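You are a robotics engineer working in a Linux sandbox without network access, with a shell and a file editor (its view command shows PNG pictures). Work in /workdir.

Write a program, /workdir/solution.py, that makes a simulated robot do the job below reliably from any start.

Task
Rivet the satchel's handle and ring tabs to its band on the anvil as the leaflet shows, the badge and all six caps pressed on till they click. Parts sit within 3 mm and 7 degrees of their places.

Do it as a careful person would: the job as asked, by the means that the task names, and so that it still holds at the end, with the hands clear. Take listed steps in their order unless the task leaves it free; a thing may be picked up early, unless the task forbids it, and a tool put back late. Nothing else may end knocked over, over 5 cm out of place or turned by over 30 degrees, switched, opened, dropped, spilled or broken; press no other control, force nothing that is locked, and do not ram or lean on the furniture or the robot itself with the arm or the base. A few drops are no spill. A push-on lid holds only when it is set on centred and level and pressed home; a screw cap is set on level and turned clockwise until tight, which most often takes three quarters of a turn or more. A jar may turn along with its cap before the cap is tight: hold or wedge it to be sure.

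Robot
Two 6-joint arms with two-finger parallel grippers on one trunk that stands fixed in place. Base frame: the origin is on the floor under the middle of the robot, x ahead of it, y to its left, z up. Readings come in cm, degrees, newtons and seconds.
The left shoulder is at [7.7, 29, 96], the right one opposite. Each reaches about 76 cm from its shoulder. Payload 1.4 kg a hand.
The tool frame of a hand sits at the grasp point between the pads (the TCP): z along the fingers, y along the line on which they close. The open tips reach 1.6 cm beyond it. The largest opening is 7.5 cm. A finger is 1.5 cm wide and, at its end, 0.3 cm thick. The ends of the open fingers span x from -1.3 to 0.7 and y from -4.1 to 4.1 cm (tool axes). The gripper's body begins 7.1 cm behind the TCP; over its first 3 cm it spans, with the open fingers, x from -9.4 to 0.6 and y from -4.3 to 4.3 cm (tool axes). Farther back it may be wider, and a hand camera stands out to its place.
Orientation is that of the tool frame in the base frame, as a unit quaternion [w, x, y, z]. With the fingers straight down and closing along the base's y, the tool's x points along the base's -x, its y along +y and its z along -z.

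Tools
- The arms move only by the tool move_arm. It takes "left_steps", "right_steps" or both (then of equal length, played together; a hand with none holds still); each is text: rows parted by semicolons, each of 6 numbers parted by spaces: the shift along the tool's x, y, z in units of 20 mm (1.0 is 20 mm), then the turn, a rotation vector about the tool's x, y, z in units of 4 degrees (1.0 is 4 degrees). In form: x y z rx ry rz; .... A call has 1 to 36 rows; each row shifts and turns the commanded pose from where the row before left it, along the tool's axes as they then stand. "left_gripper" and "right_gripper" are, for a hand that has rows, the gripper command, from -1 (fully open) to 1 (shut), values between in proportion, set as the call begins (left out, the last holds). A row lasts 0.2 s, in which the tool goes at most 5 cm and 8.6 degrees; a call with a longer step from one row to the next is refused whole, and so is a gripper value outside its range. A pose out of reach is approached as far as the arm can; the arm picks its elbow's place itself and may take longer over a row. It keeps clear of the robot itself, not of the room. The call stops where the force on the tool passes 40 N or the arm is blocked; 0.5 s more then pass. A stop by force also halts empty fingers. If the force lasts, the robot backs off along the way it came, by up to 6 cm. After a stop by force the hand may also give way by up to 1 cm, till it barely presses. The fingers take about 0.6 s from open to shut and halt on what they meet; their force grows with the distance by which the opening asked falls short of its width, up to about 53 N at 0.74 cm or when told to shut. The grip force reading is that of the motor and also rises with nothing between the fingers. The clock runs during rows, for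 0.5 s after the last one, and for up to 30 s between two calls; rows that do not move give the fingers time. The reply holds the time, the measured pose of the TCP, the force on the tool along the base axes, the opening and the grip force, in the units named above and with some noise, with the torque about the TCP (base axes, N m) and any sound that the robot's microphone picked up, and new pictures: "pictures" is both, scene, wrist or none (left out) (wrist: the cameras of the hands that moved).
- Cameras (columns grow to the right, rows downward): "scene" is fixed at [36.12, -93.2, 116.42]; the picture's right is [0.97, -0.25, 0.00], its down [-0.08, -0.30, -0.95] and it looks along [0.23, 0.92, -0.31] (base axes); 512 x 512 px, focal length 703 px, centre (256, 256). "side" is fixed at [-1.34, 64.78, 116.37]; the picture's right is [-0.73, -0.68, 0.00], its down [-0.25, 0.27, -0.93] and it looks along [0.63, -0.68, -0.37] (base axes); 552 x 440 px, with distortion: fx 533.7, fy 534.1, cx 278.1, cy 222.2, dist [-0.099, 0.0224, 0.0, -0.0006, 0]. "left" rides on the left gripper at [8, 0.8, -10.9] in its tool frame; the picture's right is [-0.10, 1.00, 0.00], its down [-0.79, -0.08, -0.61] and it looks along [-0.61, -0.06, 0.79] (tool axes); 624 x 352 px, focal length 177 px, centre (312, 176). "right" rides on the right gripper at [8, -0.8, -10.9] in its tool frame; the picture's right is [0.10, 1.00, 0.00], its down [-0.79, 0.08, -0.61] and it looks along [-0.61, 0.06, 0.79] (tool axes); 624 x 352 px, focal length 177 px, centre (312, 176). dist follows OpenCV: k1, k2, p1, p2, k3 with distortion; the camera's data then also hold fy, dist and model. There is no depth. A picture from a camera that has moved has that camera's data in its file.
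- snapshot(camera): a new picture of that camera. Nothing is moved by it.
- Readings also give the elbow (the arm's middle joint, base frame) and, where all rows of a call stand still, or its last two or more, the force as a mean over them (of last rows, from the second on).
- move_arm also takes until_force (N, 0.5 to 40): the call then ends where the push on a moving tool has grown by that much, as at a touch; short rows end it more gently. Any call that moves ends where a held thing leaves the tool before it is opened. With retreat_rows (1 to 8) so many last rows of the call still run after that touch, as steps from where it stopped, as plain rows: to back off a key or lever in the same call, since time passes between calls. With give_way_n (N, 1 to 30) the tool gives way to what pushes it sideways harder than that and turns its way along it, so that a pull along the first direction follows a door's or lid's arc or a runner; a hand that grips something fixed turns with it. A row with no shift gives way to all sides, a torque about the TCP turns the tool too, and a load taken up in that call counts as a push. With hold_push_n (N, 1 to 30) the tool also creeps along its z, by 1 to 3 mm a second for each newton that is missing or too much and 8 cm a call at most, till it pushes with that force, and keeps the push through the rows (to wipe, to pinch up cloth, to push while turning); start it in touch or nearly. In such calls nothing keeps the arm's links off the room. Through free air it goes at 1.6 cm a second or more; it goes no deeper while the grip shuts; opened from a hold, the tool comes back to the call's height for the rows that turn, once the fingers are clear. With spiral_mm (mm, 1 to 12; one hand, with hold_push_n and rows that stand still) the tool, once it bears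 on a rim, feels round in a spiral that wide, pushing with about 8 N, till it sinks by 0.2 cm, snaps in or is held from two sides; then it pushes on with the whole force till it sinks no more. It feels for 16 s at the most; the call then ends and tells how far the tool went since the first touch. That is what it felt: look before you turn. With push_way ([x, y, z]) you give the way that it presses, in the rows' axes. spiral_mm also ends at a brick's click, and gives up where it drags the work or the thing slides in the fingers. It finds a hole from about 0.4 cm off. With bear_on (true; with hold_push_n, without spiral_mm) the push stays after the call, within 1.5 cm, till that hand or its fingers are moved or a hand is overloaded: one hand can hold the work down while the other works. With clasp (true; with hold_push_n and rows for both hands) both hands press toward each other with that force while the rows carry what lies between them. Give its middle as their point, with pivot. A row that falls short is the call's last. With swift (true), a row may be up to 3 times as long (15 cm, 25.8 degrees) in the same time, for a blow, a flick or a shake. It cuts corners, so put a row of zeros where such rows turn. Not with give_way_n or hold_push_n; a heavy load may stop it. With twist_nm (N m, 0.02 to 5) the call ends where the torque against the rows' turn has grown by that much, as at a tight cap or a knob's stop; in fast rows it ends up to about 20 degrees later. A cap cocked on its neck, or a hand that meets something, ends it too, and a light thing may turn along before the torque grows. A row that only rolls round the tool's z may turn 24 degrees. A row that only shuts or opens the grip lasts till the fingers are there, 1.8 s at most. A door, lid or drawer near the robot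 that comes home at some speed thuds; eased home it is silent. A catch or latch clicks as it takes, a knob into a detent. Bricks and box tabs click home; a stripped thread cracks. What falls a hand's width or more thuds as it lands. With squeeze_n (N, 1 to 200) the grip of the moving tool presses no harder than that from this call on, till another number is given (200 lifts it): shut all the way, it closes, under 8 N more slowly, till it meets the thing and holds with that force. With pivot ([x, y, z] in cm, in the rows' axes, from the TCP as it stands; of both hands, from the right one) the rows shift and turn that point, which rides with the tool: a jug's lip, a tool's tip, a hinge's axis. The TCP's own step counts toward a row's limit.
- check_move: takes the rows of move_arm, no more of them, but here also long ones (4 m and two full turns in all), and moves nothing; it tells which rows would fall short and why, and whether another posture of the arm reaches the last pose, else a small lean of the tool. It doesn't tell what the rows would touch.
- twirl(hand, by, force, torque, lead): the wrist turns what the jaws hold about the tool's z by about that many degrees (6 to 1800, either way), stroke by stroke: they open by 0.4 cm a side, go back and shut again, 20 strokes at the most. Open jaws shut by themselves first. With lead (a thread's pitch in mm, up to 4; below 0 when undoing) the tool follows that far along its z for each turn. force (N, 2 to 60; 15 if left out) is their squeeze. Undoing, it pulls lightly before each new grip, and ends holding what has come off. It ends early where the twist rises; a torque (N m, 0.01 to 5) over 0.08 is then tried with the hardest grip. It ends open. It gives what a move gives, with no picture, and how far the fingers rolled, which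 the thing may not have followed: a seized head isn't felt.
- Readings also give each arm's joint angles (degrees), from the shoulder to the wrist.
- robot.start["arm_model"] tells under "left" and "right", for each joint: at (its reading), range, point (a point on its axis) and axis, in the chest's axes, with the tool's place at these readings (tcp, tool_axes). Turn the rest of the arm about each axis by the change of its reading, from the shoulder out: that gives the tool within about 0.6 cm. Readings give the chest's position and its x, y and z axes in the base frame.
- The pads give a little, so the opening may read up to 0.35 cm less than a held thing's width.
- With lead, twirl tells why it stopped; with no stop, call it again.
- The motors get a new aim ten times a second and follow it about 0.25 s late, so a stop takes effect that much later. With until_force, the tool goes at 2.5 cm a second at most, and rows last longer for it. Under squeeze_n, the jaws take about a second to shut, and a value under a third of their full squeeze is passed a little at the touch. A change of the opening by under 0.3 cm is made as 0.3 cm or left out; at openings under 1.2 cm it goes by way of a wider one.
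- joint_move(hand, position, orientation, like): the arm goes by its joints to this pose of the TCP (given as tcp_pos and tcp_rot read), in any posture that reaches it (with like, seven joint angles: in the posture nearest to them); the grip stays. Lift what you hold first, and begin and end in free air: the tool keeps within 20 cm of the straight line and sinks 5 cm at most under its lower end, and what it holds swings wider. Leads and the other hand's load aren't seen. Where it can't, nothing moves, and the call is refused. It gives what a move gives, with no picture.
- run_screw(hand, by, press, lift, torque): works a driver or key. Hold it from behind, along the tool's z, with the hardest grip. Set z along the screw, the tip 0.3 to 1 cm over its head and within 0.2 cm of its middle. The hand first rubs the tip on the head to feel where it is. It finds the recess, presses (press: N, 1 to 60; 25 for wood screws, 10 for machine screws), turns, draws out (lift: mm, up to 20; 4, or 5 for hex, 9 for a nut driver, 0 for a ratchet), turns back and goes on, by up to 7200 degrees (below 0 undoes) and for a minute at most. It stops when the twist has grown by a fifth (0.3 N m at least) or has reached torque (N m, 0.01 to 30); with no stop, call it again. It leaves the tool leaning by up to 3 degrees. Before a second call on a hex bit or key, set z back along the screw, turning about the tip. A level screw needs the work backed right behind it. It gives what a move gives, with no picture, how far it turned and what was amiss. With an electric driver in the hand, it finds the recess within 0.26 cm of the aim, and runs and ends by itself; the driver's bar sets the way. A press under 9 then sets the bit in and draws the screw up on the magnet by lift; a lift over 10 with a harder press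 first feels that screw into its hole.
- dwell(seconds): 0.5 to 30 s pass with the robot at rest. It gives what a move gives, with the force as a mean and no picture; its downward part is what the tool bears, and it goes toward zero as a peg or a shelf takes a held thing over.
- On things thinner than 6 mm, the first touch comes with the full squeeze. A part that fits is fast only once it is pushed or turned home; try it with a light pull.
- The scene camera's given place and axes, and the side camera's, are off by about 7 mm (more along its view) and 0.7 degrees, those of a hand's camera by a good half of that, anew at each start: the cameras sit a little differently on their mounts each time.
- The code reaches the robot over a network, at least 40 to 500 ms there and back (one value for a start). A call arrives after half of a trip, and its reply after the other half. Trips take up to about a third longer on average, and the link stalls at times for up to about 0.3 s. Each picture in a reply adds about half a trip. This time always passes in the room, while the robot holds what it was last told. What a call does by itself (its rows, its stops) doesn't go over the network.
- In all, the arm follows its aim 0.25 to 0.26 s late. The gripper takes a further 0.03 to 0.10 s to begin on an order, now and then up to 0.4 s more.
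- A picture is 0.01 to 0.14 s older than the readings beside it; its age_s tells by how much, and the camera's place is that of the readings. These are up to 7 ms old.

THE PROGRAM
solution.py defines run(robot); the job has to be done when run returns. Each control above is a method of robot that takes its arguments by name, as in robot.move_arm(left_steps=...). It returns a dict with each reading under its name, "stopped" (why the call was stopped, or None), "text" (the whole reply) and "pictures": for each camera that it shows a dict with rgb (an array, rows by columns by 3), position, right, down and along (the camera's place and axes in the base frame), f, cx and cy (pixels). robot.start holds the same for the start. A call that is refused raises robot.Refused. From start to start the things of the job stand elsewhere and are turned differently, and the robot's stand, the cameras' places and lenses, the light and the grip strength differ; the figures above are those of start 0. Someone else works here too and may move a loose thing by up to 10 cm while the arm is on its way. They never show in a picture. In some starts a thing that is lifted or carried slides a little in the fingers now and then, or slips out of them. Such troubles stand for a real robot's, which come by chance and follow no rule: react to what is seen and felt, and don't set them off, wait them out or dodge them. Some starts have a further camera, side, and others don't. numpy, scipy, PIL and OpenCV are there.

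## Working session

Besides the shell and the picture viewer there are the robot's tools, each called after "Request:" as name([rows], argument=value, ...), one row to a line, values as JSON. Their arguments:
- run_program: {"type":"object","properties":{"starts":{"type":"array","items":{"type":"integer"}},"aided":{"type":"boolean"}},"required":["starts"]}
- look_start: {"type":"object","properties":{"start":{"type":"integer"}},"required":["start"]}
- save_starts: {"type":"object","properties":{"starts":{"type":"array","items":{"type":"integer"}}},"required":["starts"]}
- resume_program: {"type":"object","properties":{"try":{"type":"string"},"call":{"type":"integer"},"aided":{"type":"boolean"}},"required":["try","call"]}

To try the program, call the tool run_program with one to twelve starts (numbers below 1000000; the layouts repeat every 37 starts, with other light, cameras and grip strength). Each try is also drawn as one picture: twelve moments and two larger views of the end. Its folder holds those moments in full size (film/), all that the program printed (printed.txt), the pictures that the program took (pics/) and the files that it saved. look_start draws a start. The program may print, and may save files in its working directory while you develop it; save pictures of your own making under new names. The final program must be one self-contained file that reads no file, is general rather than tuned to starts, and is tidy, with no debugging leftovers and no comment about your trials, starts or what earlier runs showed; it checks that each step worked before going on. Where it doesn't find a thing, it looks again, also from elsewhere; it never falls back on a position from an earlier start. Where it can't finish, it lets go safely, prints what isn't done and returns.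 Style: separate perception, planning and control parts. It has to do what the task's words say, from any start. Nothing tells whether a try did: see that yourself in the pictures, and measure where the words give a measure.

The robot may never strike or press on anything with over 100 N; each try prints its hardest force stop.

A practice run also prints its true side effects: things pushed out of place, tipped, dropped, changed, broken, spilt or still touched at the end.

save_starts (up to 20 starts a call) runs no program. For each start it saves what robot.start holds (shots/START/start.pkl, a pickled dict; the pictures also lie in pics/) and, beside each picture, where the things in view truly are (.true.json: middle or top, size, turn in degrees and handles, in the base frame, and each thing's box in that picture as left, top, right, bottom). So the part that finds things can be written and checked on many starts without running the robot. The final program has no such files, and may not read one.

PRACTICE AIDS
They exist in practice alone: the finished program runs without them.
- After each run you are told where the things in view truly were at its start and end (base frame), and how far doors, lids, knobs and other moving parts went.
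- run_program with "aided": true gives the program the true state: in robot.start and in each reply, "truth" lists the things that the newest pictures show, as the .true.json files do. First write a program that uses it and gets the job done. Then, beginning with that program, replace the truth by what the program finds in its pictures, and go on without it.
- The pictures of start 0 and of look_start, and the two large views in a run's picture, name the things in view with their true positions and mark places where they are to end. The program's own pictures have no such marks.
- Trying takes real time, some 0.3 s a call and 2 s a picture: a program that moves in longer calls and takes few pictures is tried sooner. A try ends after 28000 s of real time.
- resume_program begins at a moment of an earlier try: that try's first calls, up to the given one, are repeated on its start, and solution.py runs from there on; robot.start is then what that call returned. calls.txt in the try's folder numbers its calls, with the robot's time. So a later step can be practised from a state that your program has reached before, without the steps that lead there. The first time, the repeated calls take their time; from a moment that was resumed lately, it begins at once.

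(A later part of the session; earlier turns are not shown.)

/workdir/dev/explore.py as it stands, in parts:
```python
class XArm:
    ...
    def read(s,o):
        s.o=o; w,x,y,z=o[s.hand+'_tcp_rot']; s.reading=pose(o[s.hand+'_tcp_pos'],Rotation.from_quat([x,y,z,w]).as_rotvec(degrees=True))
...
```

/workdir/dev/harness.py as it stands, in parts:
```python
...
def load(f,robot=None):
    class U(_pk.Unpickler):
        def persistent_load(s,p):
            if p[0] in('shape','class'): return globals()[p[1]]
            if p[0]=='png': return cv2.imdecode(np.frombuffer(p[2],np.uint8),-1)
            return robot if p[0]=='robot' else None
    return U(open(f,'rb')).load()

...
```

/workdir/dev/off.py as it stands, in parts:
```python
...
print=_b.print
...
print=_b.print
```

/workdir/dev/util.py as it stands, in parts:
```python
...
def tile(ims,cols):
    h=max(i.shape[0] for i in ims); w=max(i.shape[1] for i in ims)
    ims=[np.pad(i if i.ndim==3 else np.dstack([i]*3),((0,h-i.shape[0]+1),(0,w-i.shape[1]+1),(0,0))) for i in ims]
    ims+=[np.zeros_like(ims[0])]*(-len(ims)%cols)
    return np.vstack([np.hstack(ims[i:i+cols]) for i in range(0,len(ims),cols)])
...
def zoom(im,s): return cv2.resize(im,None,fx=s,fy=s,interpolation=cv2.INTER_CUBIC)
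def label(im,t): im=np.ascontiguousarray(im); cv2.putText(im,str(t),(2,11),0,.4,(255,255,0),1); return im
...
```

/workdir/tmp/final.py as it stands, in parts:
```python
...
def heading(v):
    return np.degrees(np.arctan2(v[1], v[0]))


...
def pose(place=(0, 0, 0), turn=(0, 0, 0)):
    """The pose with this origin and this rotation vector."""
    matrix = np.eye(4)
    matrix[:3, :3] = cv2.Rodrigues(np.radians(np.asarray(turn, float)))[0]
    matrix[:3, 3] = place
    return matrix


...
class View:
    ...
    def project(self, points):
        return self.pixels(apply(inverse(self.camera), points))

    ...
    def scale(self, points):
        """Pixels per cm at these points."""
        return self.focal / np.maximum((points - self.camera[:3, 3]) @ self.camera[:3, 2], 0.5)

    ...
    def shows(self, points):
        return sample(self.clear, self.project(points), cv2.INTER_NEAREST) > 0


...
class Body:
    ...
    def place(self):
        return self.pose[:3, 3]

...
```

```bash
cd /workdir; cat src/24_scene.py src/25_scene.py src/26_survey.py src/22_parts.py
```

```text
def fit_fingers(eye, views):
    """Finds where the fingers are in the camera's axes, from their dark outlines."""
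    fingers = Body(None, np.eye(4), [0.4] * 3 + [0.25] * 3)
    fingers.holder = eye
    for reach in (10, 6, 3, 2, 1.5):
        sightings = []
        for view in views:
            view.clear = np.ones_like(view.clear)
            fingers.shape = Shape("fingers", [Piece(solid, DARK) for solid in finger_solids(view.opening)[:4]])
            sightings.append(trace(view, fingers, reach))
            sightings[-1].noise = np.where(sightings[-1].points[:, 2] > -3, sightings[-1].noise, np.inf)
        adjust(sightings, [fingers], tolerance=reach / 2.5)
    eye.grip = eye.grip @ fingers.pose
    for view in views:
        view.update()
        view.balance()


class Scene:
    """What is known to be where: fixtures, loose parts, and the parts already in their places."""

    def __init__(self):
        self.anvil = None
        self.fixtures, self.loose, self.placed = [], [], []
        self.hints = []  # places where a missing part may be
        self.ghosts = {}  # small parts that a close look has not borne out, with their scores

    @property
    def bench(self):
        """The frame of the table: under the anvil's middle, x away from the front edge, y along the anvil."""
        return self.anvil.pose @ pose(turn=-90 * Z)

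    def bodies(self, *excepted):
        return [body for body in self.fixtures + self.loose + self.placed if body not in excepted]

    def standing(self, *excepted):
        return [body for body in self.bodies(*excepted) if body.holder is None]

    def supports(self):
        """The things on which a small part may lie."""
        return [self.anvil] + [body for body in self.standing() if body.shape in (BLOCK, RACK, STRIP, BAND)]

    def top(self):
        """The height that nothing on the table reaches, also if a large part has gone astray."""
        return max(TABLE + (8 if self.lacks_tall() else 4), *(body.top for body in self.standing()))

    def lacks_tall(self):
        return any(self.missing(shape) for shape in (HANDLE, STRIP, BAND))

    def count(self, *shapes):
        return sum(body.shape in shapes for body in self.loose + self.placed)

    def missing(self, shape):
        return max(LARGE_PARTS.get(shape, [len(POST_PLACES)])[0] - self.count(shape), 0)

    def complete(self):
        return not any(self.missing(shape) for shape in (*LARGE_PARTS, *ROUND))

    def doubtful(self):
        """The small parts that need a close look: a fallen badge, the caps, and all but the clear, upright posts."""
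        return [body for body in self.loose if body.certainty < (
            0.8 if body.shape is POST and tilt_of(body.pose) < 35 and self.count(POST) <= len(POST_PLACES) else np.inf)]

    def forget(self, body):
        for bodies in (self.loose, self.placed):
            if body in bodies:
                bodies.remove(body)

    def on_anvil(self, along=0.0, height=0.0, yaw=0.0):
        return self.anvil.pose @ pose((along, 0, ANVIL_TOP + height), yaw * Z)


class Watch:
    """The views of one approach, fitted together with everything that they show."""

    def __init__(self, scene, unsure=()):
        self.scene, self.views, self.sightings = scene, [], []
        self.free = scene.standing(scene.anvil, *unsure)
        for body in self.free:
            body.expect((0.12, 0.12, 0, 0, 0, 0 if body.shape in ROUND else 0.4))

    def add(self, view):
        blockers = self.scene.bodies()
        shown = [self.scene.anvil] + [
            body for body in self.free if body.holder is None and (
                body.shape.radius > 5 or view.shows(body.place) and view.scale(body.place) > 5.5)]
        self.views.append(view)
        for reach in (3, 2, 1.5):
            fresh = [trace(view, body, reach, blockers) for body in shown]
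            fresh = [s for s in fresh if np.isfinite(s.noise).sum() > max(0.4 * len(s.points), 2)]
            shown = [sighting.body for sighting in fresh]
            seen = [body for body in self.free if any(s.body is body for s in self.sightings + fresh)]
            adjust(self.sightings + fresh, seen, self.views, tolerance=reach / 2.5)
        self.sightings += fresh
        for body in seen:
            if body not in self.scene.placed:
                body.pose = body.guess
        return view


# How many there are of each of the larger parts, and the levels on which to look for them,
# each with the thing that can hold a part there.
ON_TABLE, ON_BLOCK, ON_RACK = (0, None), (BLOCK_TOP, BLOCK), (RACK_TOP, RACK)
LARGE_PARTS = {BAND: (1, [ON_RACK, ON_TABLE, ON_BLOCK]), STRIP: (1, [ON_RACK, ON_TABLE, ON_BLOCK]),
               HANDLE: (1, [ON_TABLE]), BADGE: (1, [(STAND_TOP, STAND), ON_TABLE, (ANVIL_TOP + 0.45, BAND)]),
               TAB: (2, [ON_TABLE, ON_BLOCK])}

# The least sum of pattern score and outline match at which a thing counts as found.
MERITS = {ANVIL: 1.0, BLOCK: 1.2, BAND: 1.3, STRIP: 1.0, HANDLE: 1.0, BADGE: 1.3, TAB: 1.0}


def find_large(plan, shape, levels, scene):
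    """The thing of this shape that the plan shows best, besides the known ones; None if there is none."""
    for level, holder in levels:
        stands = [body for body in scene.fixtures + scene.placed if body.shape is holder]
        if holder in (BLOCK, BAND) and not stands:
            continue
        known = [body for body in scene.standing(*scene.fixtures) if body.top > TABLE + level + 0.1]
        merits = {}
        for score, guess in plan.search(shape, level, 12 if shape is TAB else 3, known, stands):
            if score < 0.2 or shape is BADGE and not plan.is_ours(guess[:3, 3]):
                continue
            if shape is BADGE and holder is not STAND:
                score, body = identify_badge(guess, plan.views, scene.bodies())
                merits[body], body.certainty = MERITS[BADGE] + score - 0.45, score
            elif shape is TAB:
                match, body = identify_tab(guess, plan.views, scene.bodies())
                merits[body] = score + match
                if match > 0.75:
                    break
            else:
                body = Body(shape, guess, FLAT)
                merits[body] = score + refine(body, plan.views, scene.bodies(), (4, 3, 2), 8 + shape.radius ** 2)
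        print('  cand', shape.name, level, [(b.place[:2].round(), round(float(m), 2)) for b, m in merits.items() if m > 0.8])  #D
        if merits and max(merits.values()) > MERITS[shape]:
            return max(merits, key=merits.get)
        scene.hints += [body.place for body in merits if merits[body] > MERITS[shape] - 0.12]
    return None


def find_stand(body, views, scene):
    """Adds the rack or stand on which a part was found, if it is not known yet."""
    shape, height, sides = {BADGE: (STAND, STAND_TOP, [0]), BAND: (RACK, RACK_TOP, [-3.25, 3.25])}[body.shape]
    if body.place[2] > TABLE + 1 and all(other.shape is not shape for other in scene.fixtures):
        stands = [Body(shape, body.pose @ pose((0, side, -height)), FLAT) for side in sides]
        scene.fixtures.append(max(stands, key=lambda stand: refine(stand, views, scene.bodies(), (4, 3, 2))))


def find_missing_parts(scene, plan):
    for shape, (_, levels) in LARGE_PARTS.items():
        for _ in range(scene.missing(shape)):
            for body in filter(None, [find_large(plan, shape, levels, scene)]):
                scene.loose.append(body)
                if shape in (BADGE, BAND):
                    find_stand(body, plan.views, scene)


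def find_missing_rivets(scene, plan):
    missing = scene.missing(POST) + scene.missing(CAP)
    if missing:
        known = [body for body in (*scene.standing(), *scene.ghosts) if body.shape in ROUND]
        blockers = [body for body in scene.standing() if body.shape not in ROUND]
        scene.loose += find_rivets(plan, scene.supports(), blockers, known)[:missing]


def calibrate_on(bodies, views, blockers, reaches, marks=(), spots=()):
    """Fits the eyes' errors, the views and the bodies together."""
    eyes = list({view.eye: 0 for view in views})
    for reach in reaches:
        outlines = [trace(view, body, reach, blockers, noise=1) for view in views for body in bodies
                    if body.shape.radius > 5 or view.shows(body.place) and view.scale(body.place) > 6]
        adjust([*spots, *outlines], [*bodies, *marks], views, eyes, tolerance=reach / 3)


def read_scene(views):
    """Calibrates the eyes on the views of a first survey, and finds the larger things on the table."""
    scene = Scene()
    for eye in {view.eye: 0 for view in views}:
        fit_fingers(eye, [view for view in views if view.eye is eye])
    marks, spots = calibrate_on_spots(views)
    scene.anvil = find_large(Plan(views, pose(TABLE * Z), (), 0.25, (22, -36), (76, 42)), ANVIL, [ON_TABLE], scene)
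    if scene.anvil is None:
        raise Trouble("the anvil is not to be seen")
    scene.fixtures.append(scene.anvil)
    for view in views:
        view.eye.bench = scene.bench
        view.balance()
    calibrate_on([scene.anvil], views, [], (3, 2, 1.5), marks, spots)
    plan = Plan(views, scene.bench, [scene.anvil])
    scene.fixtures += filter(None, [find_large(plan, BLOCK, [ON_TABLE], scene)])
    find_missing_parts(scene, plan)
    calibrate_on([body for body in scene.bodies() if body.shape.radius > 5 and body.shape is not RACK],
                 views, scene.bodies(), (2, 1.5), marks, spots)
    for body in scene.loose:
        refine(body, views, scene.bodies(), (2, 1.5))
    return scene


def recalibrate(scene, views):
    """Improves the eyes' errors with everything that has been found since the first survey."""
    bodies = [body for body in scene.bodies() if body.shape not in (RACK, STAND) and tilt_of(body.pose) < 5]
    for body in bodies:
        body.expect((1, 1, 0, 0, 0, 0 if body.shape in ROUND else 4))
    calibrate_on(bodies, views, scene.bodies(), (2, 1.5))


# How far a part that was put in its place may be from there: across, up and tilted.
LEEWAY = {POST: (0.25, 0.3, 8.5), CAP: (0.25, 0.2, 14), BADGE: (0.27, 0.15, 8), TAB: (0.25, 0.3, 7),
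          STRIP: (0.5, 0.55, 8), BAND: (0.4, 0.45, 6), HANDLE: (0.4, 0.45, 6)}
YAW_LEEWAY = 4.5


def measure(body, home, views, blockers):
    """Fits the pose of a part that should be at home; tells whether it is there at all."""
    tilt = {POST: 15, CAP: 10, BADGE: 10, TAB: 5}.get(body.shape, 3)
    spread = (0.3, 0.3, 0.1 if body.shape is POST else 0.3, tilt, tilt, 0 if body.shape in ROUND else tilt)
    match = refine_from([shifted(home, height * Z) for height in (0, 0.5, 1.0)], body, views, blockers, spread, 0.6)
    body.match = match  #D
    doubtful = body.shape is BADGE or body.shape is POST and not sits_well(body, home, [0 * Z])
    return match > (0.62 if body.shape is BADGE else 0.5 if doubtful else 0.33)


def sits_well(body, home, ends):
    """Whether a part is near enough to its home, also at these ends of it."""
    across, up, tilt = LEEWAY[body.shape]
    misses = apply(body.pose, ends) - apply(home, ends)
    return (norm(misses[:, :2]).max() < across and misses[:, 2].max() < up and tilt_of(body.pose) < tilt
            and (body.shape in ROUND or abs(twist_between(home, body.pose)[5]) < YAW_LEEWAY))


def measure_level(body, home, views, blockers):
    """Fits the pose of a part that is known to have the height and tilt of its home, if it shows well."""
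    body.pose = levelled(body.pose, home)
    body.expect((0.2, 0.2, 0, 0, 0, 0 if body.shape in ROUND else 2))
    if refine(body, views, blockers, (2, 1.5)) < 0.35:
        body.pose = body.guess


def measure_swivel(body, home, views, blockers):
    """Fits the pose of a part that is fast at the origin of its home; returns how far it is turned
    from that, or infinity if it is not to be seen."""
    starts = [home @ pose(turn=yaw * Z) for yaw in (0, -10, 10, -20, 20, -32, 32, -45, 45)]
    match = refine_from(starts, body, views, blockers, (0.1, 0.1, 0.1, 2, 2, 5), 0.8)
    body.match = match  #D
    return abs(twist_between(home, body.pose)[5]) if match > 0.33 else np.inf


def gleams(post, views):
    """Whether the upper half of a standing post is gold in all the views that show it well."""
    shaft = post.place + np.outer(np.linspace(0.65, 1.25, 5), Z)
    for view in views:
        if view.shows(shaft).all() and view.scale(post.place) > 8:
            asides = np.outer(np.linspace(-0.25, 0.25, 11), unit(np.cross(post.place - view.camera[:3, 3], Z)))
            print('  gleam %.2f' % view.values("gold", view.project(shaft + asides[:, None])).mean(1).max(), end='')  #D
            if view.values("gold", view.project(shaft + asides[:, None])).mean(1).max() < 0.2:
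                return False
    return True


# The things of the job, each with its origin in the middle of its underside.
POST_PLACES = np.array([-12.1, -9.6, -7.5, 7.5, 9.6, 12.1])  # along the anvil
ANVIL_PLATE, ANVIL_TOP, BLOCK_TOP, RACK_TOP, STAND_TOP = 0.8, 2.6, 1.2, 2.0, 1.4
DIMPLE_DEPTH, POST_HEAD, POST_LENGTH, PIN_LENGTH = 0.2, 0.15, 1.55, 0.3
STRIP_THICKNESS, BAND_THICKNESS, FOOT_THICKNESS = 0.15, 0.3, 0.35
RING = 1.58  # from a tab's hole, which is its origin, to its ring

ANVIL = Shape("anvil", [
    Piece(prism(rectangle(14.87, 3.19, 0.1), 0, 0.6), DARK),
    Piece(prism(rectangle(14.09, 1.12), 0.6, 2.5)),
    Piece(prism(rectangle(14.09, 1.12, 0.15), 2.5), LIGHT, solid=False),
    *(Piece(prism(circle(0.36, x, y), 0.9), LIGHT, solid=False) for x in (-13.6, 13.6) for y in (-2.2, 2.2))])
BLOCK = Shape("rivet block", [Piece(prism(rectangle(6, 8, 0.2), 0, BLOCK_TOP), RED)])
RACK = Shape("rack", [
    Piece(prism(rectangle(8.9, 6.5), 0, 0.55), RED),
    *(Piece(prism(rectangle(0.45, 6.2) + (x, 0), 0.55, RACK_TOP), ANY) for x in (-5.55, 5.55))])
STAND = Shape("badge stand", [
    Piece(prism(rectangle(2.41, 1.81), 0, 0.37), RED), Piece(prism(rectangle(0.6, 0.5), 0.37, STAND_TOP))])
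STRIP = Shape("strip", [
    Piece(prism(rectangle(13.4, 1.39, 0.6), 0, STRIP_THICKNESS), ANY),
    *holes(POST_PLACES, 0.285, STRIP_THICKNESS, ANY)])
BAND = Shape("band", [
    Piece(prism(rectangle(14.2, 2.03, 1.05), 0, BAND_THICKNESS), TAN),
    *holes(POST_PLACES, 0.28, BAND_THICKNESS, DARK), *holes((-1.1, 1.1), 0.2, BAND_THICKNESS, DARK)])
BADGE = Shape("badge", [
    Piece(np.vstack([prism(circle(1, count=24) * (1.98, 0.89), 0, 0.38), prism(circle(1, count=24) * (1.7, 0.7), 0.55)])),
    Piece(prism(circle(1, count=4) * (1.33, 0.525), 0.56), DARK, solid=False),
    *(Piece(prism(circle(0.12, x, count=6), -PIN_LENGTH, 0)) for x in (-1.1, 1.1))])
# The badge's brass mirrors the band, so that its outline is of use only where nothing better shows.
OUTLINED_BADGE = Shape("badge", [Piece(BADGE.pieces[0].corners, GOLD), *BADGE.pieces[1:]])
POST = Shape("post", [
    Piece(turned((0.53, 0), (0.53, POST_HEAD)), GOLD),
    Piece(turned((0.18, 0.05), (0.18, 1.36), (0.11, POST_LENGTH)), GOLD)])
CAP = Shape("cap", [Piece(turned((0.57, 0), (0.57, 0.65), (0.48, 0.8), (0.3, 0.89), (0.05, 0.93)), GOLD)])
ROUND, SMALL = (POST, CAP), (POST, CAP, BADGE)


def handle_pieces():
    run = np.linspace(-1, 1, 15)
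    swell = np.cos(run * np.pi / 2)
    path = np.c_[6.26 * run + 0.49 * np.sin(run * np.pi), 4.46 * swell]
    feet = [Piece(prism(rectangle(2.49, 1.17, 0.6) + (x, 0), 0, FOOT_THICKNESS), BROWN) for x in (-8.09, 8.09)]
    return [*feet, *holes(POST_PLACES[1:5], 0.28, FOOT_THICKNESS, ANY), *tube(path, 0.475 + 0.385 * swell, BROWN)]


def tab_pieces():
    bow = np.radians(np.linspace(0, 180, 9))
    path = np.vstack([(1.33, 0.41), np.c_[1.33 * np.cos(bow), 1.53 + 1.3 * np.sin(bow)], (-1.33, 0.41)])
    ring = [Piece(apply(pose(RING * X, 90 * Z), piece.corners), GOLD) for piece in tube(path, [0.17] * 11, GOLD)]
    roll = Piece(apply(pose((RING, 0, 0.43), 90 * X), prism(circle(0.43), -1, 1)), BROWN)
    plate = Piece(prism(rectangle(1.26, 1.0, 0.4) + (0.34, 0), 0, FOOT_THICKNESS), BROWN)
    return [plate, *holes([0], 0.28, FOOT_THICKNESS, ANY), roll, *ring]


TALL = HANDLE, TAB = Shape("handle", handle_pieces()), Shape("ring tab", tab_pieces())


# The hand's camera with its bracket, in the tool frame.
CAMERA = Shape("camera", [Piece([(x, y, z) for y in (-2, 2) for x, z in (
    (1, -10.4), (8.9, -10.2), (10.4, -12.1), (8.5, -13.6), (1, -13.6))])])


@functools.cache
def gripper(opening, with_camera=True):
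    """The gripper in the tool frame."""
    body = list(itertools.product((-9.4, 1.0), (-4.6, 4.6), (-7.1, -16)))
    return Shape("gripper", [Piece(corners) for corners in finger_solids(opening) + [body]] + CAMERA.pieces * with_camera)


def filled(hand):
    """A gripper with the room between its fingers counted as part of it."""
    *fingers, body, camera = hand.pieces
    return Shape(hand.name, [Piece(np.vstack([a.corners, b.corners])) for a, b in zip(fingers[::2], fingers[1::2])]
                 + [body, camera])


LOOKING = 5.0  # the opening of a hand that only looks
LOOKING_HAND = filled(gripper(LOOKING))
```

```bash
cd /workdir; cat dev/off.py; cat tmp/a1.py; ls runs/063_start276/v | tr '\n' ' ' | cut -c1-1500; tail -30 runs/063_start276/printed.txt | cut -c1-300
```

```text
import sys; sys.path.insert(0,'/workdir/dev')
from util import *
for f in sorted(glob.glob('/workdir/src/*.py')): exec(compile(open(f).read(),f,'exec'))
def getviews(run):
    L=loadlog(run); st=L[0][2]; eyes={h:Eye(h,st) for h in('left','right')}
    V=[View(eyes[h],o) for n,k,o in L[1:] for h in o.get('pictures',{}) if h in eyes]
    return L,eyes,V
def truth(k):
    T={}
    for f in glob.glob('/workdir/shots/%d/pics/*.true.json'%(k%37)):
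        for t in json.load(open(f))['things']: T[(t['name'],tuple(t['centre']))]=t
    return list(T.values())
def rect(v,T,ea,eb,res,ch=None):
    A,B=np.meshgrid(np.arange(ea[0],ea[1],res)+res/2,np.arange(eb[1],eb[0],-res)-res/2)
    uv=v.project(apply(T,np.dstack([A,B,0*A])))
    return sample(v.raw if ch is None else channel(v.raw/v.white,ch),uv,cv2.INTER_CUBIC),sample(v.clear,uv,cv2.INTER_NEAREST)
S9=[0,1,2,3,4,5,8,14,17,22,28,35]
def draw(v,bodies,s=3,box=None,blockers=(),found=True,reach=2):
    im=zoom(v.raw,s).copy(); U=[]
    for b in bodies:
        for look,P,uv,n in outline_samples(v,b,blockers):
            U.append(uv)
            for p in uv: cv2.circle(im,tuple(((p+.5)*s-.5).round().astype(int)),0 if s<6 else 1,(255,0,0),-1)
    if box is not None:
        if np.isscalar(box):
            c=np.vstack(U).mean(0) if U else v.project(outer_frame(v,bodies[0])[:3,3]); c=np.clip(c,box,[624-box,352-box]); box=(c[0]-box,c[1]-box,c[0]+box,c[1]+box)
        x0,y0,x1,y1=[int(a)*s for a in box]; im=im[y0:y1,x0:x1]
    return im
def calib(V):
    eyes=list({v.eye:0 for v in V})
    marks,S=calibrate_on_spots(V); A=Body(ANVIL,Plan(V,.25,(22,-36),(72,42)).search(*PATTERNS[ANVIL])[0][1],(1,1,.0,0,0,2))
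    for r in (4,3): adjust([trace(v,A,r) for v in V],[A],tolerance=r/2)
    for r in (3,2,1.5,1.5):
        T=[trace(v,A,r,noise=1) for v in V]; adjust(S+T,[A]+marks,V,eyes,tolerance=r/3)
    return A,marks,S,T
def facing(v,o,ext,res,ch=None):
    d=unit(o-v.camera[:3,3]); a=unit(np.cross(d,Z)); b=np.cross(a,d)
    return rect(v,frame(o,a,b,-d),(-ext,ext),(-ext,ext),res,ch)[0]
def nearest(V,p,k):
    return sorted([v for v in V if v.shows(p+np.array([[1,1,0],[-1,-1,0],[1,-1,1],[-1,1,1]])*.7).all()],key=lambda v:-v.scale(p))[:k]
def loadC(k):
    C=pickle.load(open('/workdir/tmp/C.pkl','rb'))[k]; L,eyes,V=getviews('/workdir/runs/010_start%d'%k)
    for h in eyes: eyes[h].errors=C['errors'][h]; eyes[h].grip=C['grip'][h]
    for v,s in zip(V,C['slack']): v.slack=s; v.update()
    return eyes,V,Body(ANVIL,C['anvil'],(1,1,0,0,0,2))
def tr(k,name): return [t for t in truth(k) if name in t['name']]
def blend(V,F,ea,eb,res,power=6,top=None):
    A,B=np.meshgrid(np.arange(ea[0],ea[1],res)+res/2,np.arange(eb[1],eb[0],-res)-res/2); P=apply(F,np.dstack([A,B,0*A])); tot=wt=0
    for v in V:
        uv=v.project(P); d=v.camera[:3,3]-P; w=sample(cv2.erode(v.clear,np.ones((5,5))),uv,cv2.INTER_NEAREST)*(v.scale(P)/10*np.clip(unit(d)@F[:3,2],0,1))**power*(((P-v.camera[:3,3])@v.camera[:3,2])>2)
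        tot=tot+w[...,None]*sample(v.raw,uv,cv2.INTER_CUBIC)/v.white; wt=wt+w
    return tot/np.maximum(wt,1e-12)[...,None]
def ticks(im,ea,eb,res):
    im=np.ascontiguousarray(im)
    for a in range(int(np.ceil(ea[0])),int(ea[1])+1):
        x=int((a-ea[0])/res); cv2.line(im,(x,0),(x,6 if a%5 else 14),(255,255,0))
    for b in range(int(np.ceil(eb[0])),int(eb[1])+1):
        y=int((eb[1]-b)/res); cv2.line(im,(0,y),(6 if b else 14,y),(255,255,0))
    return im
SHAPES={s.name:s for s in (ANVIL,STRIP,BAND,RACK,HANDLE,TAB,BADGE,STAND,POST,CAP,BLOCK)}
def loadB(k):
    eyes,V,A=loadC(k); C=pickle.load(open('/workdir/tmp/C.pkl','rb'))[k]
    return eyes,V,[Body(SHAPES[n],p,s) for n,p,s in C['bodies']]
def infront(v,b,sc=5): return b.shape.radius>5 or (v.shows(b.place) and v.scale(b.place)>sc and (b.place-v.camera[:3,3])@v.camera[:3,2]>3)
exec(open('/workdir/dev/harness.py').read())
print=_b.print
exec(open('/workdir/dev/dbg.py').read())
print=_b.print
exec(open('/workdir/dev/off.py').read())
ims=[]
for f in sorted(glob.glob('/workdir/runs/062_start250/v/*.pkl')):
  n=int(f[-8:-4])
  if 424<n<450:
    S=load(f); v=S['v']
    ims.append(label(zoom(v.raw,1).copy(),str(n)))
cv2.imwrite('tmp/a.png',tile(ims[:8],2)[...,::-1])
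0024.pkl 0027.pkl 0029.pkl 0031.pkl 0033.pkl 0035.pkl 0037.pkl 0040.pkl 0042.pkl 0044.pkl 0046.pkl 0048.pkl 0051.pkl 0053.pkl 0055.pkl 0058.pkl 0060.pkl 0062.pkl 0065.pkl 0068.pkl 0070.pkl 0072.pkl 0074.pkl 0076.pkl 0079.pkl 0081.pkl 0083.pkl 0086.pkl 0089.pkl 0091.pkl 0094.pkl 0097.pkl 0100.pkl 0102.pkl 0105.pkl 0107.pkl 0109.pkl 0112.pkl 0114.pkl 0120.pkl 0122.pkl 0125.pkl 0134.pkl 0137.pkl 0139.pkl 0142.pkl 0144.pkl 0147.pkl 0149.pkl 0152.pkl 0161.pkl 0163.pkl 0167.pkl 0169.pkl 0172.pkl 0183.pkl 0185.pkl 0190.pkl 0192.pkl 0195.pkl 0209.pkl 0218.pkl 0220.pkl 0223.pkl 0226.pkl 0228.pkl 0232.pkl 0234.pkl 0237.pkl 0253.pkl 0255.pkl 0261.pkl 0263.pkl 0266.pkl 0275.pkl 0277.pkl 0285.pkl 0287.pkl 0290.pkl 0300.pkl 0302.pkl 0304.pkl 0307.pkl 0309.pkl 0312.pkl 0314.pkl 0317.pkl 0319.pkl 0320.pkl 0321.pkl 0322.pkl 0323.pkl 0324.pkl 0325.pkl 0326.pkl 0330.pkl 0332.pkl 0339.pkl 0341.pkl 0343.pkl 0345.pkl 0347.pkl 0349.pkl 0352.pkl 0354.pkl 0357.pkl 0359.pkl 0360.pkl 0361.pkl 0362.pkl 0363.pkl 0369.pkl 0371.pkl 0373.pkl 0375.pkl 0378.pkl 0380.pkl 0390.pkl 0392.pkl 0395.pkl 0397.pkl 0398.pkl 0403.pkl 0405.pkl 0407.pkl 0410.pkl 0412.pkl 0420.pkl 0422.pkl 0425.pkl 0427.pkl 0430.pkl 0432.pkl 0437.pkl 0439.pkl 0442.pkl 0445.pkl 0447.pkl 0450.pkl 0452.pkl 0455.pkl 0457.pkl 0463.pkl 0465.pkl 0468.pkl 0471.pkl 0473.pkl 0479.pkl 0481.pkl 0484.pkl 0486.pkl 0490.pkl 0492.pkl 0493.pkl 0494.pkl 0495.pkl 0496.pkl 0497.pkl 0498.pkl 0499.pkl 0503.pkl 0505.pkl 0509.pkl 0511.pkl 0515.pkl 0518.pkl 0530.p
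```

```bash
cd /workdir; cat > tmp/b1.py <<'E'
exec(open('/workdir/dev/off.py').read())
R='/workdir/runs/063_start276'
for f in sorted(glob.glob(R+'/v/*.pkl')):
  n=int(f[-8:-4])
  if n>400 and n%1==0:
    S=load(f); sc=S['sc']
    b=[b for b in sc.placed if b.shape.name=='badge']
    if b and (n%5==0 or n>840): print(n,b[0].place.round(2),round(heading(b[0].pose[:3,0]),1), b[0].holder)
ims=[]
for f in sorted(glob.glob(R+'/v/*.pkl')):
  n=int(f[-8:-4])
  if 660<=n<=675:
    S=load(f); v=S['v']; p=np.array([67.5,-19.0,74.4])
    c=v.project(p); print(n,c,v.scale(p))
    if v.shows(p):
      c=np.clip(c,40,[584,312]).astype(int)
      ims.append(label(zoom(v.raw[c[1]-40:c[1]+40,c[0]-40:c[0]+40],5).copy(),str(n)))
cv2.imwrite('tmp/a.png',tile(ims,3)[...,::-1])
E
python3 tmp/b1.py
```

```text
405 [47.4   9.06 77.19] 90.0 None
410 [47.4   9.02 77.19] 90.0 None
420 [47.34  9.04 77.05] 90.2 None
425 [47.35  9.04 77.05] 90.2 None
430 [47.36  8.99 77.05] 90.1 None
445 [47.45  9.03 77.05] 90.0 None
450 [47.46  9.08 77.05] 89.9 None
455 [47.46  9.08 77.05] 89.9 None
465 [47.53  9.06 77.05] 89.9 None
490 [47.48  9.02 77.05] 89.8 None
495 [47.46  8.92 77.05] 89.7 None
505 [47.45  9.18 77.05] 89.8 None
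515 [47.51  9.11 77.05] 89.6 None
530 [47.46  9.11 77.05] 89.6 None
535 [47.45  9.1  77.05] 89.7 None
540 [47.45  9.1  77.05] 89.7 None
550 [47.49  9.19 77.05] 89.6 None
570 [47.48  9.03 77.05] 89.5 None
595 [47.47  9.04 77.05] 89.5 None
600 [47.47  9.04 77.05] 89.5 None
610 [47.47  9.03 77.05] 89.5 None
645 [47.49  9.   77.05] 89.5 None
660 [47.49  9.   77.05] 89.5 None
670 [47.49  9.   77.05] 89.5 None
680 [47.46  9.   77.05] 89.5 None
710 [47.38  8.99 77.05] 89.3 None
725 [47.57  8.95 77.05] 89.4 None
785 [46.08  9.15 77.05] 89.4 None
840 [45.97  9.24 77.05] 89.3 None
842 [45.97  9.24 77.05] 89.3 None
844 [45.97  9.24 77.05] 89.3 None
846 [45.92  9.21 77.05] 89.3 None
848 [45.92  9.21 77.05] 89.3 None
850 [46.03  9.26 77.05] 89.2 None
853 [46.29  9.34 77.05] 89.3 None
855 [46.37  9.41 77.05] 89.3 None
860 [46.38  9.37 77.05] 89.3 None
865 [46.31  9.3  77.05] 89.3 None
867 [46.31  9.3  77.05] 89.3 None
869 [46.3   9.32 77.05] 89.3 None
872 [46.33  9.39 77.05] 89.3 None
874 [46.27  9.36 77.05] 89.3 None
876 [46.24  9.36 77.05] 89.3 None
660 [340.62 176.36] 7.455741595783032
664 [307.55 142.59] 8.658674076420375
666 [415.29 129.13] 11.142406690256808
668 [215.47 108.55] 11.77653243349817
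670 [314.09 136.92] 11.005890228417954
672 [314.45 133.93] 11.123058901115805
674 [315.03 131.85] 11.072278742431497
```

View /workdir/tmp/a.png

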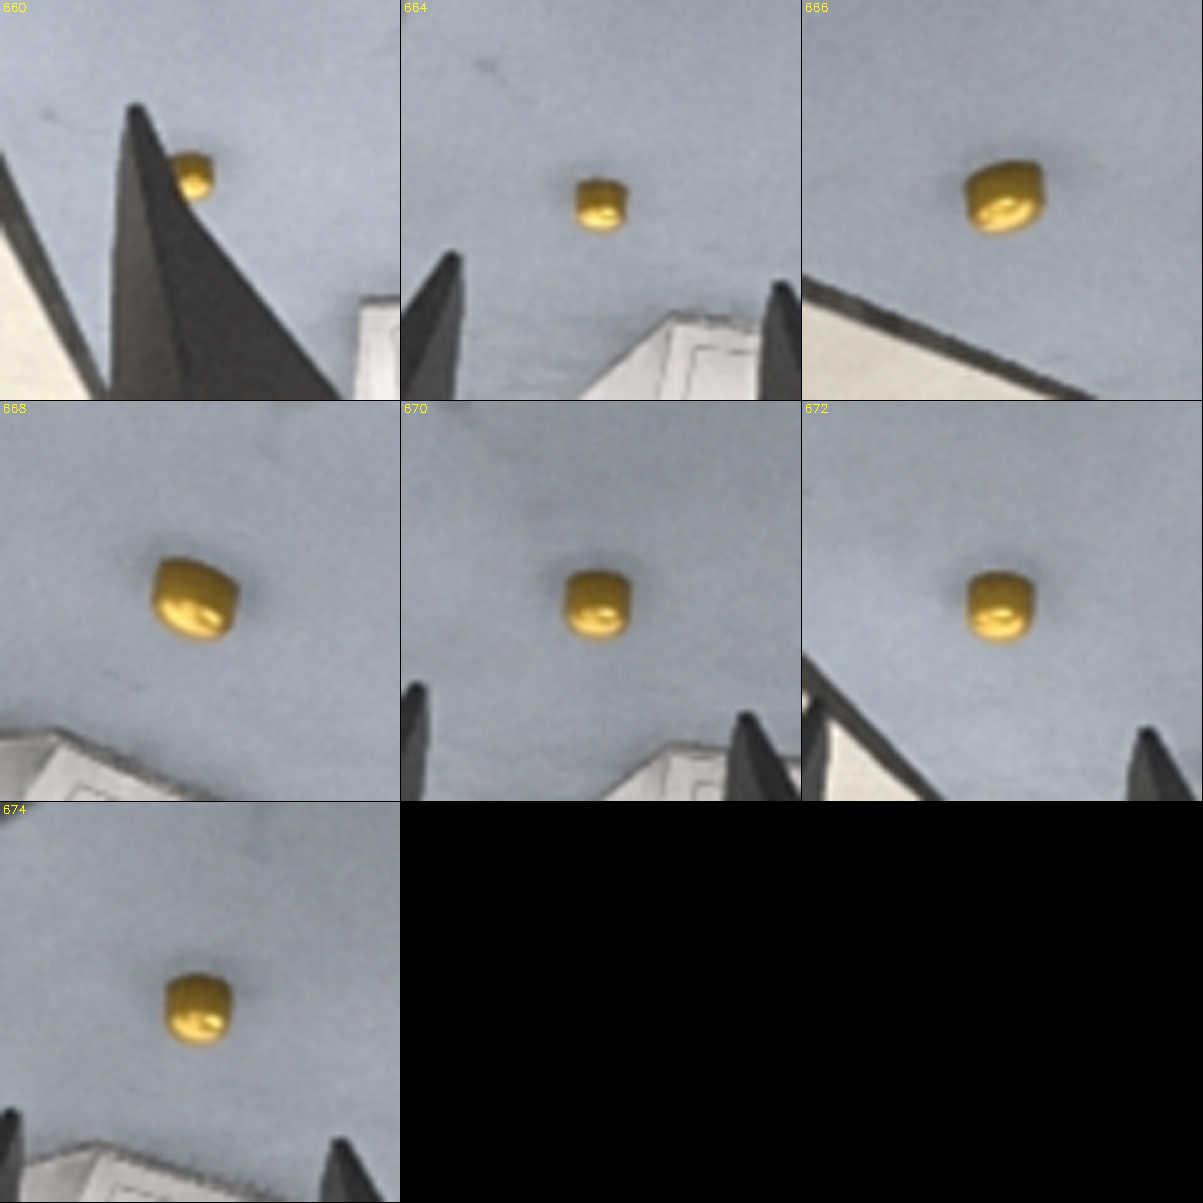

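```bash
cd /workdir; for f in runs/0{4,5,6}*/dev.txt; do awk -v F=$f '/^PUSH/{p=$0; sub(/.*\] (left|right)/,"",p); h=($0 ~ /left/)?"L":"R"} /on top/{t=$0} /^   press/{l=$0} /SNAP badge/{printf "%s %s %s | %s | %s\n", substr(F,6,13), h, p, substr(l,1,110), $3}' $f; done | sed 's/cost [0-9.]* //; s/at \[[^]]*\]//' | cut -c1-200 | tail -130
```

```text
040_start13/d L  tilt 0->0 az -135->-135  r 44 |    press 33 [-0.36 -0.04 -0.08] [-1.08  1.09  0.32] ['heard: snap'] | True
040_start2/de L  tilt 0->0 az -120->-120  r 45 |    press 20 [ 0.02  0.01 -0.07] [ 0.09 -0.82  2.28] ['heard: snap'] | True
040_start3/de L  tilt 0->0 az -119->-119  r 46 |    press 25 [-0.19  0.06 -0.04] [-1.15  1.25  0.37] ['heard: snap'] | True
040_start8/de L  tilt 0->0 az -119->-119  r 39 |    press 29 [-0.01  0.01 -0.07] [-0.33  0.01  1.56] ['heard: snap'] | True
042_start16/d R  tilt 0->0 az -45->-45  r 46 |    press 20 [-0.05  0.02 -0.1 ] [ 0.28 -0.2   2.18] ['heard: snap'] | True
042_start25/d R  tilt 28->28 az 30->30  r 58 |    press 25 [-0.11 -0.06 -0.06] [-2.03 -1.3   1.88] ['heard: snap'] | True
042_start3/de L  tilt 0->0 az -119->-119  r 46 |    press 29 [ 0.08  0.07 -0.08] [-0.17 -0.32  2.51] ['heard: snap'] | True
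042_start9/de L  tilt 0->0 az 77->77  r 46 |    press 29 [-0.01  0.01 -0.1 ] [1.3  0.13 2.27] ['heard: snap'] | True
045_start13/d L  tilt 0->0 az -135->-135  r 44 |    press 33 [-0.06 -0.   -0.07] [-1.42  1.19  0.63] ['heard: snap'] | True
045_start6/de L  tilt 0->0 az -121->-121  r 40 |    press 33 [ 0.   -0.01 -0.07] [-0.3  -0.28  2.35] ['heard: snap'] | True
045_start9/de L  tilt 0->0 az 76->76  r 46 |    press 29 [-0.14 -0.08 -0.08] [-0.43  0.76  2.04] ['heard: snap'] | True
046_start37/d R  tilt 24->24 az 31->31  r 54 |    press 25 [ 0.02  0.02 -0.01] [-0.12  0.24  2.18] ['heard: snap'] | True
046_start45/d L  tilt 0->0 az -119->-119  r 39 |    press 20 [ 0.02  0.01 -0.08] [-0.09 -0.03  1.64] ['heard: snap'] | True
046_start65/d R  tilt 20->20 az 30->30  r 54 |    press 25 [-0.17  0.04 -0.03] [-0.86 -1.06 -0.05] ['heard: snap'] | True
047_start81/d L  tilt 0->0 az 90->90  r 51 |    press 20 [-0.11  0.   -0.05] [-1.54  0.52  2.2 ] ['heard: snap'] | True
047_start82/d L  tilt 0->0 az -119->-119  r 39 |    press 20 [-0.35 -0.01 -0.08] [-1.04 -0.01  2.18] ['heard: snap'] | True
048_start51/d L  tilt 15->15 az -30->-30  r 51 |    press 29 [-0.11  0.08 -0.02] [ 0.07 -0.25  0.38] ['heard: snap'] | True
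048_start54/d L  tilt 12->12 az -30->-30  r 46 |    press 20 [-0.02 -0.01 -0.06] [ 0.65 -0.31  2.28] ['heard: snap'] | True
048_start55/d L  tilt 12->12 az -121->-121  r 45 |    press 33 [-0.16  0.07 -0.07] [-0.33  0.1   2.34] ['heard: snap'] | True
048_start56/d R  tilt 12->12 az 44->44  r 46 |    press 20 [-0.01  0.1  -0.07] [0.75 0.29 1.97] ['heard: snap'] | True
048_start57/d L  tilt 12->12 az -120->-120  r 44 |    press 20 [ 0.04 -0.02 -0.1 ] [-0.51  0.27  2.48] ['heard: snap'] | True
048_start59/d R  tilt 15->15 az 30->30  r 50 |    press 25 [-0.08  0.03 -0.05] [0.73 0.12 3.87] ['heard: snap'] | True
049_start119/ L  tilt 12->12 az -119->-119  r 39 |    press 20 [ 0.06  0.04 -0.07] [-0.04 -0.37  2.58] ['heard: snap'] | True
049_start123/ L  tilt 12->12 az -30->-30  r 46 |    press 29 [-0.03 -0.04 -0.11] [ 0.27 -0.31  3.94] ['heard: snap'] | True
049_start136/ R  tilt 27->27 az 30->30  r 58 |    press 33 [-0.    0.14 -0.07] [-3.7 -1.5  1.2] ['heard: snap', 'stopped in row 11 (right hand): the arm was  | True
049_start76/d L  tilt 12->12 az -120->-120  r 46 |    press 25 [-0.02  0.03 -0.05] [ 0.1  -0.04  1.79] ['heard: snap'] | True
049_start85/d L  tilt 15->15 az -30->-30  r 48 |    press 25 [-0.01 -0.01 -0.04] [ 0.48 -0.13  2.24] ['heard: snap'] | True
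050_start61/d L  tilt 12->12 az -120->-120  r 38 |    press 29 [-0.04  0.   -0.1 ] [-0.7   0.8   0.99] ['heard: snap'] | True
050_start63/d L  tilt 12->12 az -30->-30  r 46 |    press 25 [ 0.04 -0.02 -0.07] [-1.28  0.91  1.9 ] ['heard: snap'] | True
050_start64/d R  tilt 24->24 az 30->30  r 56 |    press 25 [-0.2  -0.11 -0.06] [-1.4  -0.4   0.24] ['heard: snap'] | True
052_start72/d R  tilt 12->12 az 30->30  r 47 |    press 33 [-0.15 -0.05 -0.09] [-0.11 -0.07  3.78] ['heard: snap'] | True
052_start73/d L  tilt 12->12 az -119->-119  r 41 |    press 33 [-0.01  0.01 -0.09] [ 0.19 -0.1   3.27] ['heard: snap'] | True
052_start74/d R  tilt 21->21 az 31->31  r 53 |    press 20 [-0.06 -0.03 -0.06] [-0.03  0.    2.33] ['heard: snap'] | True
053_start106/ L  tilt 15->15 az -29->-29  r 50 |    press 20 [-0.07 -0.01 -0.06] [-1.37  0.69  0.16] ['heard: snap'] | True
053_start110/ L  tilt 12->12 az -119->-119  r 41 |    press 20 [-0.01 -0.01 -0.08] [-0.36 -0.26  3.28] ['heard: snap'] | True
057_start116/ L  tilt 27->27 az -31->-31  r 57 |    press 25 [-0.    0.   -0.03] [-1.59  0.85  2.78] most 27.6 16 ['heard: snap'] | True
057_start143/ L  tilt 15->15 az -30->-30  r 50 |    press 25 [-0.1   0.1  -0.08] [-1.67  0.43  2.34] most 32.0 13 ['heard: snap'] | True
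057_start144/ R  tilt 12->12 az 89->89  r 46 |    press 25 [ 0.    0.04 -0.07] [0.78 0.52 4.02] most 36.1 13 ['heard: snap'] | True
060_start159/ L  tilt 15->15 az -30->-30  r 48 |    press 20 [-0.05  0.04 -0.08] [-1.38  0.3   1.41] most 34.7 13 ['heard: snap'] | True
060_start162/ L  tilt 15->15 az -30->-30  r 50 |    press 25 [-0.13  0.04 -0.07] [0.75 0.12 2.64] most 32.9 13 ['heard: snap'] | True
060_start182/ R  tilt 12->12 az 90->90  r 39 |    press 29 [ 0.04  0.01 -0.09] [0.29 0.02 3.02] most 37.0 13 ['heard: snap'] | True
061_start188/ L  tilt 12->12 az -120->-120  r 46 |    press 25 [-0.05  0.07 -0.08] [-1.05  0.66  1.69] most 36.7 13 ['heard: snap'] | True
061_start196/ L  tilt 15->15 az -30->-30  r 48 |    press 25 [ 0.02 -0.03 -0.03] [ 0.35 -0.25  0.99] most 33.0 13 ['heard: snap'] | True
061_start199/ L  tilt 15->15 az -30->-30  r 50 |    press 32 [ 0.02  0.05 -0.05] [ 0.63 -0.56  3.5 ] most 32.1 20 ['heard: snap'] | True
061_start200/ L  tilt 12->12 az -120->-120  r 46 |    press 20 [ 0.03 -0.02 -0.06] [-0.8   0.07  2.9 ] most 36.8 12 ['heard: snap'] | True
061_start206/ R  tilt 12->12 az 30->30  r 48 |    press 25 [-0.09 -0.05 -0.06] [-1.52 -1.04  1.02] most 36.0 13 ['heard: snap'] | True
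061_start207/ R  tilt 15->15 az 30->30  r 50 |    press 31 [ 0.08 -0.01 -0.08] [-0.32  0.47  2.43] most 31.5 20 ['heard: snap'] | True
061_start208/ L  tilt 12->12 az -120->-120  r 45 |    press 25 [ 0.06  0.03 -0.08] [0.14 0.24 2.85] most 36.8 13 ['heard: snap'] | True
061_start210/ R  tilt 27->27 az 29->29  r 58 |    press 27 [-0.14 -0.07 -0.04] [-0.4  -0.39  2.24] most 27.8 22 ['heard: snap'] | True
061_start213/ R  tilt 21->21 az 30->30  r 54 |    press 25 [ 0.01  0.04 -0.07] [0.44 0.44 2.89] most 31.3 13 ['heard: snap'] | True
061_start214/ L  tilt 12->12 az -120->-120  r 46 |    press 20 [ 0.    0.01 -0.08] [-0.56 -0.12  2.93] most 36.1 12 ['heard: snap'] | True
061_start215/ L  tilt 12->12 az -120->-120  r 42 |    press 25 [ 0.04  0.03 -0.07] [ 0.3  -0.46  2.06] most 37.0 13 ['heard: snap'] | True
061_start216/ L  tilt 21->21 az -29->-29  r 54 |    press 20 [-0.    0.01 -0.04] [ 2.13 -0.91  2.98] most 30.4 13 ['heard: snap'] | True
062_start222/ R  tilt 21->21 az 29->29  r 54 |    press 25 [-0.27 -0.08 -0.07] [-0.41 -0.39  1.13] most 31.5 13 ['heard: snap'] | True
062_start223/ L  tilt 12->12 az -120->-120  r 41 |    press 20 [ 0.02  0.04 -0.05] [-0.94  0.    2.41] most 37.0 12 ['heard: snap'] | True
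062_start224/ L  tilt 12->12 az -121->-121  r 45 |    press 25 [ 0.07 -0.04 -0.03] [-1.01  0.55  2.21] most 37.0 13 ['heard: snap'] | True
062_start227/ L  tilt 27->27 az -30->-30  r 57 |    press 27 [-0.22  0.07 -0.11] [-2.08  1.35  3.37] most 27.5 22 ['heard: snap'] | True
062_start228/ L  tilt 12->12 az -120->-120  r 40 |    press 25 [ 0.01 -0.01 -0.08] [-0.78  0.05  3.84] most 37.0 12 ['heard: snap'] | True
062_start230/ L  tilt 12->12 az -119->-119  r 39 |    press 20 [ 0.02 -0.01 -0.08] [ 0.11 -0.36  2.79] most 37.0 12 ['heard: snap'] | True
062_start232/ R  tilt 12->12 az 89->89  r 44 |    press 29 [ 0.01  0.02 -0.09] [-0.69 -0.29  3.33] most 36.9 13 ['heard: snap'] | True
062_start236/ L  tilt 15->15 az -30->-30  r 50 |    press 29 [-0.01  0.02 -0.12] [-1.15  0.38  3.11] most 33.1 14 ['heard: snap'] | True
062_start238/ R  tilt 12->12 az 90->90  r 46 |    press 25 [ 0.   -0.04 -0.06] [-0.14  0.19  2.85] most 35.1 13 ['heard: snap'] | True
062_start244/ R  tilt 15->15 az 30->30  r 50 |    press 20 [-0.01  0.07 -0.06] [-0.65 -0.62  2.41] most 31.6 13 ['heard: snap'] | True
062_start250/ R  tilt 21->21 az 29->29  r 54 |    press 20 [-0.06 -0.   -0.09] [ 0.3  -0.29  3.92] most 30.1 13 ['heard: snap'] | True
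062_start254/ L  tilt 15->15 az -30->-30  r 50 |    press 20 [ 0.04 -0.08 -0.08] [-1.05  0.62  2.3 ] most 32.7 13 ['heard: snap'] | True
063_start263/ R  tilt 12->12 az 30->30  r 48 |    press 29 [-0.02  0.06 -0.08] [-1.23 -0.94  1.83] most 36.0 14 ['heard: snap'] | True
063_start264/ L  tilt 27->27 az -30->-30  r 57 |    press 25 [-0.05 -0.09 -0.06] [ 1.07 -0.23  3.16] most 27.2 16 ['heard: snap'] | True
063_start266/ L  tilt 15->15 az -31->-31  r 50 |    press 29 [-0.7  -0.38  2.5 ] [-3.3   0.67  4.64] most 33.1 14 ['heard: snap', 'stopped in row 15 (left hand | True
063_start268/ L  tilt 12->12 az -90->-90  r 46 |    press 29 [ 0.02  0.04 -0.08] [-0.01  0.    2.1 ] most 36.6 14 ['heard: snap'] | True
063_start271/ L  tilt 12->12 az -29->-29  r 46 |    press 29 [-0.03  0.04 -0.09] [-0.7   0.4   3.19] most 36.6 14 ['heard: snap'] | True
063_start272/ L  tilt 12->12 az -134->-134  r 44 |    press 25 [ 0.05 -0.07 -0.07] [-1.12  0.76  1.48] most 36.8 13 ['heard: snap'] | True
063_start276/ L  tilt 12->12 az -30->-30  r 46 |    press 20 [ 0.02  0.04 -0.06] [ 0.3  -0.02  2.68] most 35.4 12 ['heard: snap'] | True
063_start277/ L  tilt 12->12 az -120->-120  r 45 |    press 20 [-0.02  0.02 -0.07] [-1.24  0.87  0.72] most 37.0 12 ['heard: snap'] | True
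063_start278/ R  tilt 12->12 az 44->44  r 46 |    press 20 [-0.06 -0.02 -0.08] [-0.6  -0.52  1.31] most 35.4 12 ['heard: snap'] | True
063_start279/ L  tilt 12->12 az -120->-120  r 44 |    press 25 [-0.05  0.04 -0.15] [-1.39  0.68  2.14] most 36.5 13 ['heard: snap'] | True
063_start283/ L  tilt 12->12 az -135->-135  r 38 |    press 20 [ 0.02 -0.03 -0.13] [-0.04  0.01  2.89] most 37.0 12 ['heard: snap'] | True
063_start287/ R  tilt 21->21 az 30->30  r 54 |    press 30 [-0.01 -0.12  0.04] [-2.01 -1.15  1.03] most 30.3 22 [] | False
063_start287/ R  tilt 21->21 az 30->30  r 54 |    press 30 [-0.1   0.02 -0.08] [-1.66 -1.15  2.7 ] most 30.3 22 ['heard: snap'] | True
```

```bash
cd /workdir; ls runs/063_start266/film runs/063_start266/v | tail -32 | tr '\n' ' '; grep -n "^44[0-2]\|^ *44[0-2]" runs/063_start266/calls.txt | cut -c1-900
```

```text
0366.pkl 0368.pkl 0370.pkl 0372.pkl 0374.pkl 0376.pkl 0383.pkl 0385.pkl 0388.pkl 0390.pkl 0396.pkl 0398.pkl 0400.pkl 0402.pkl 0406.pkl 0408.pkl 0411.pkl 0413.pkl 0416.pkl 0418.pkl 0419.pkl 0420.pkl 0421.pkl 0426.pkl 0428.pkl 0430.pkl 0433.pkl 0435.pkl 0444.pkl 0446.pkl 0448.pkl 0450.pkl 440:440 1217.1 s move_arm
441:441 1219.3 s move_arm
442:442 1220.0 s move_arm
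```

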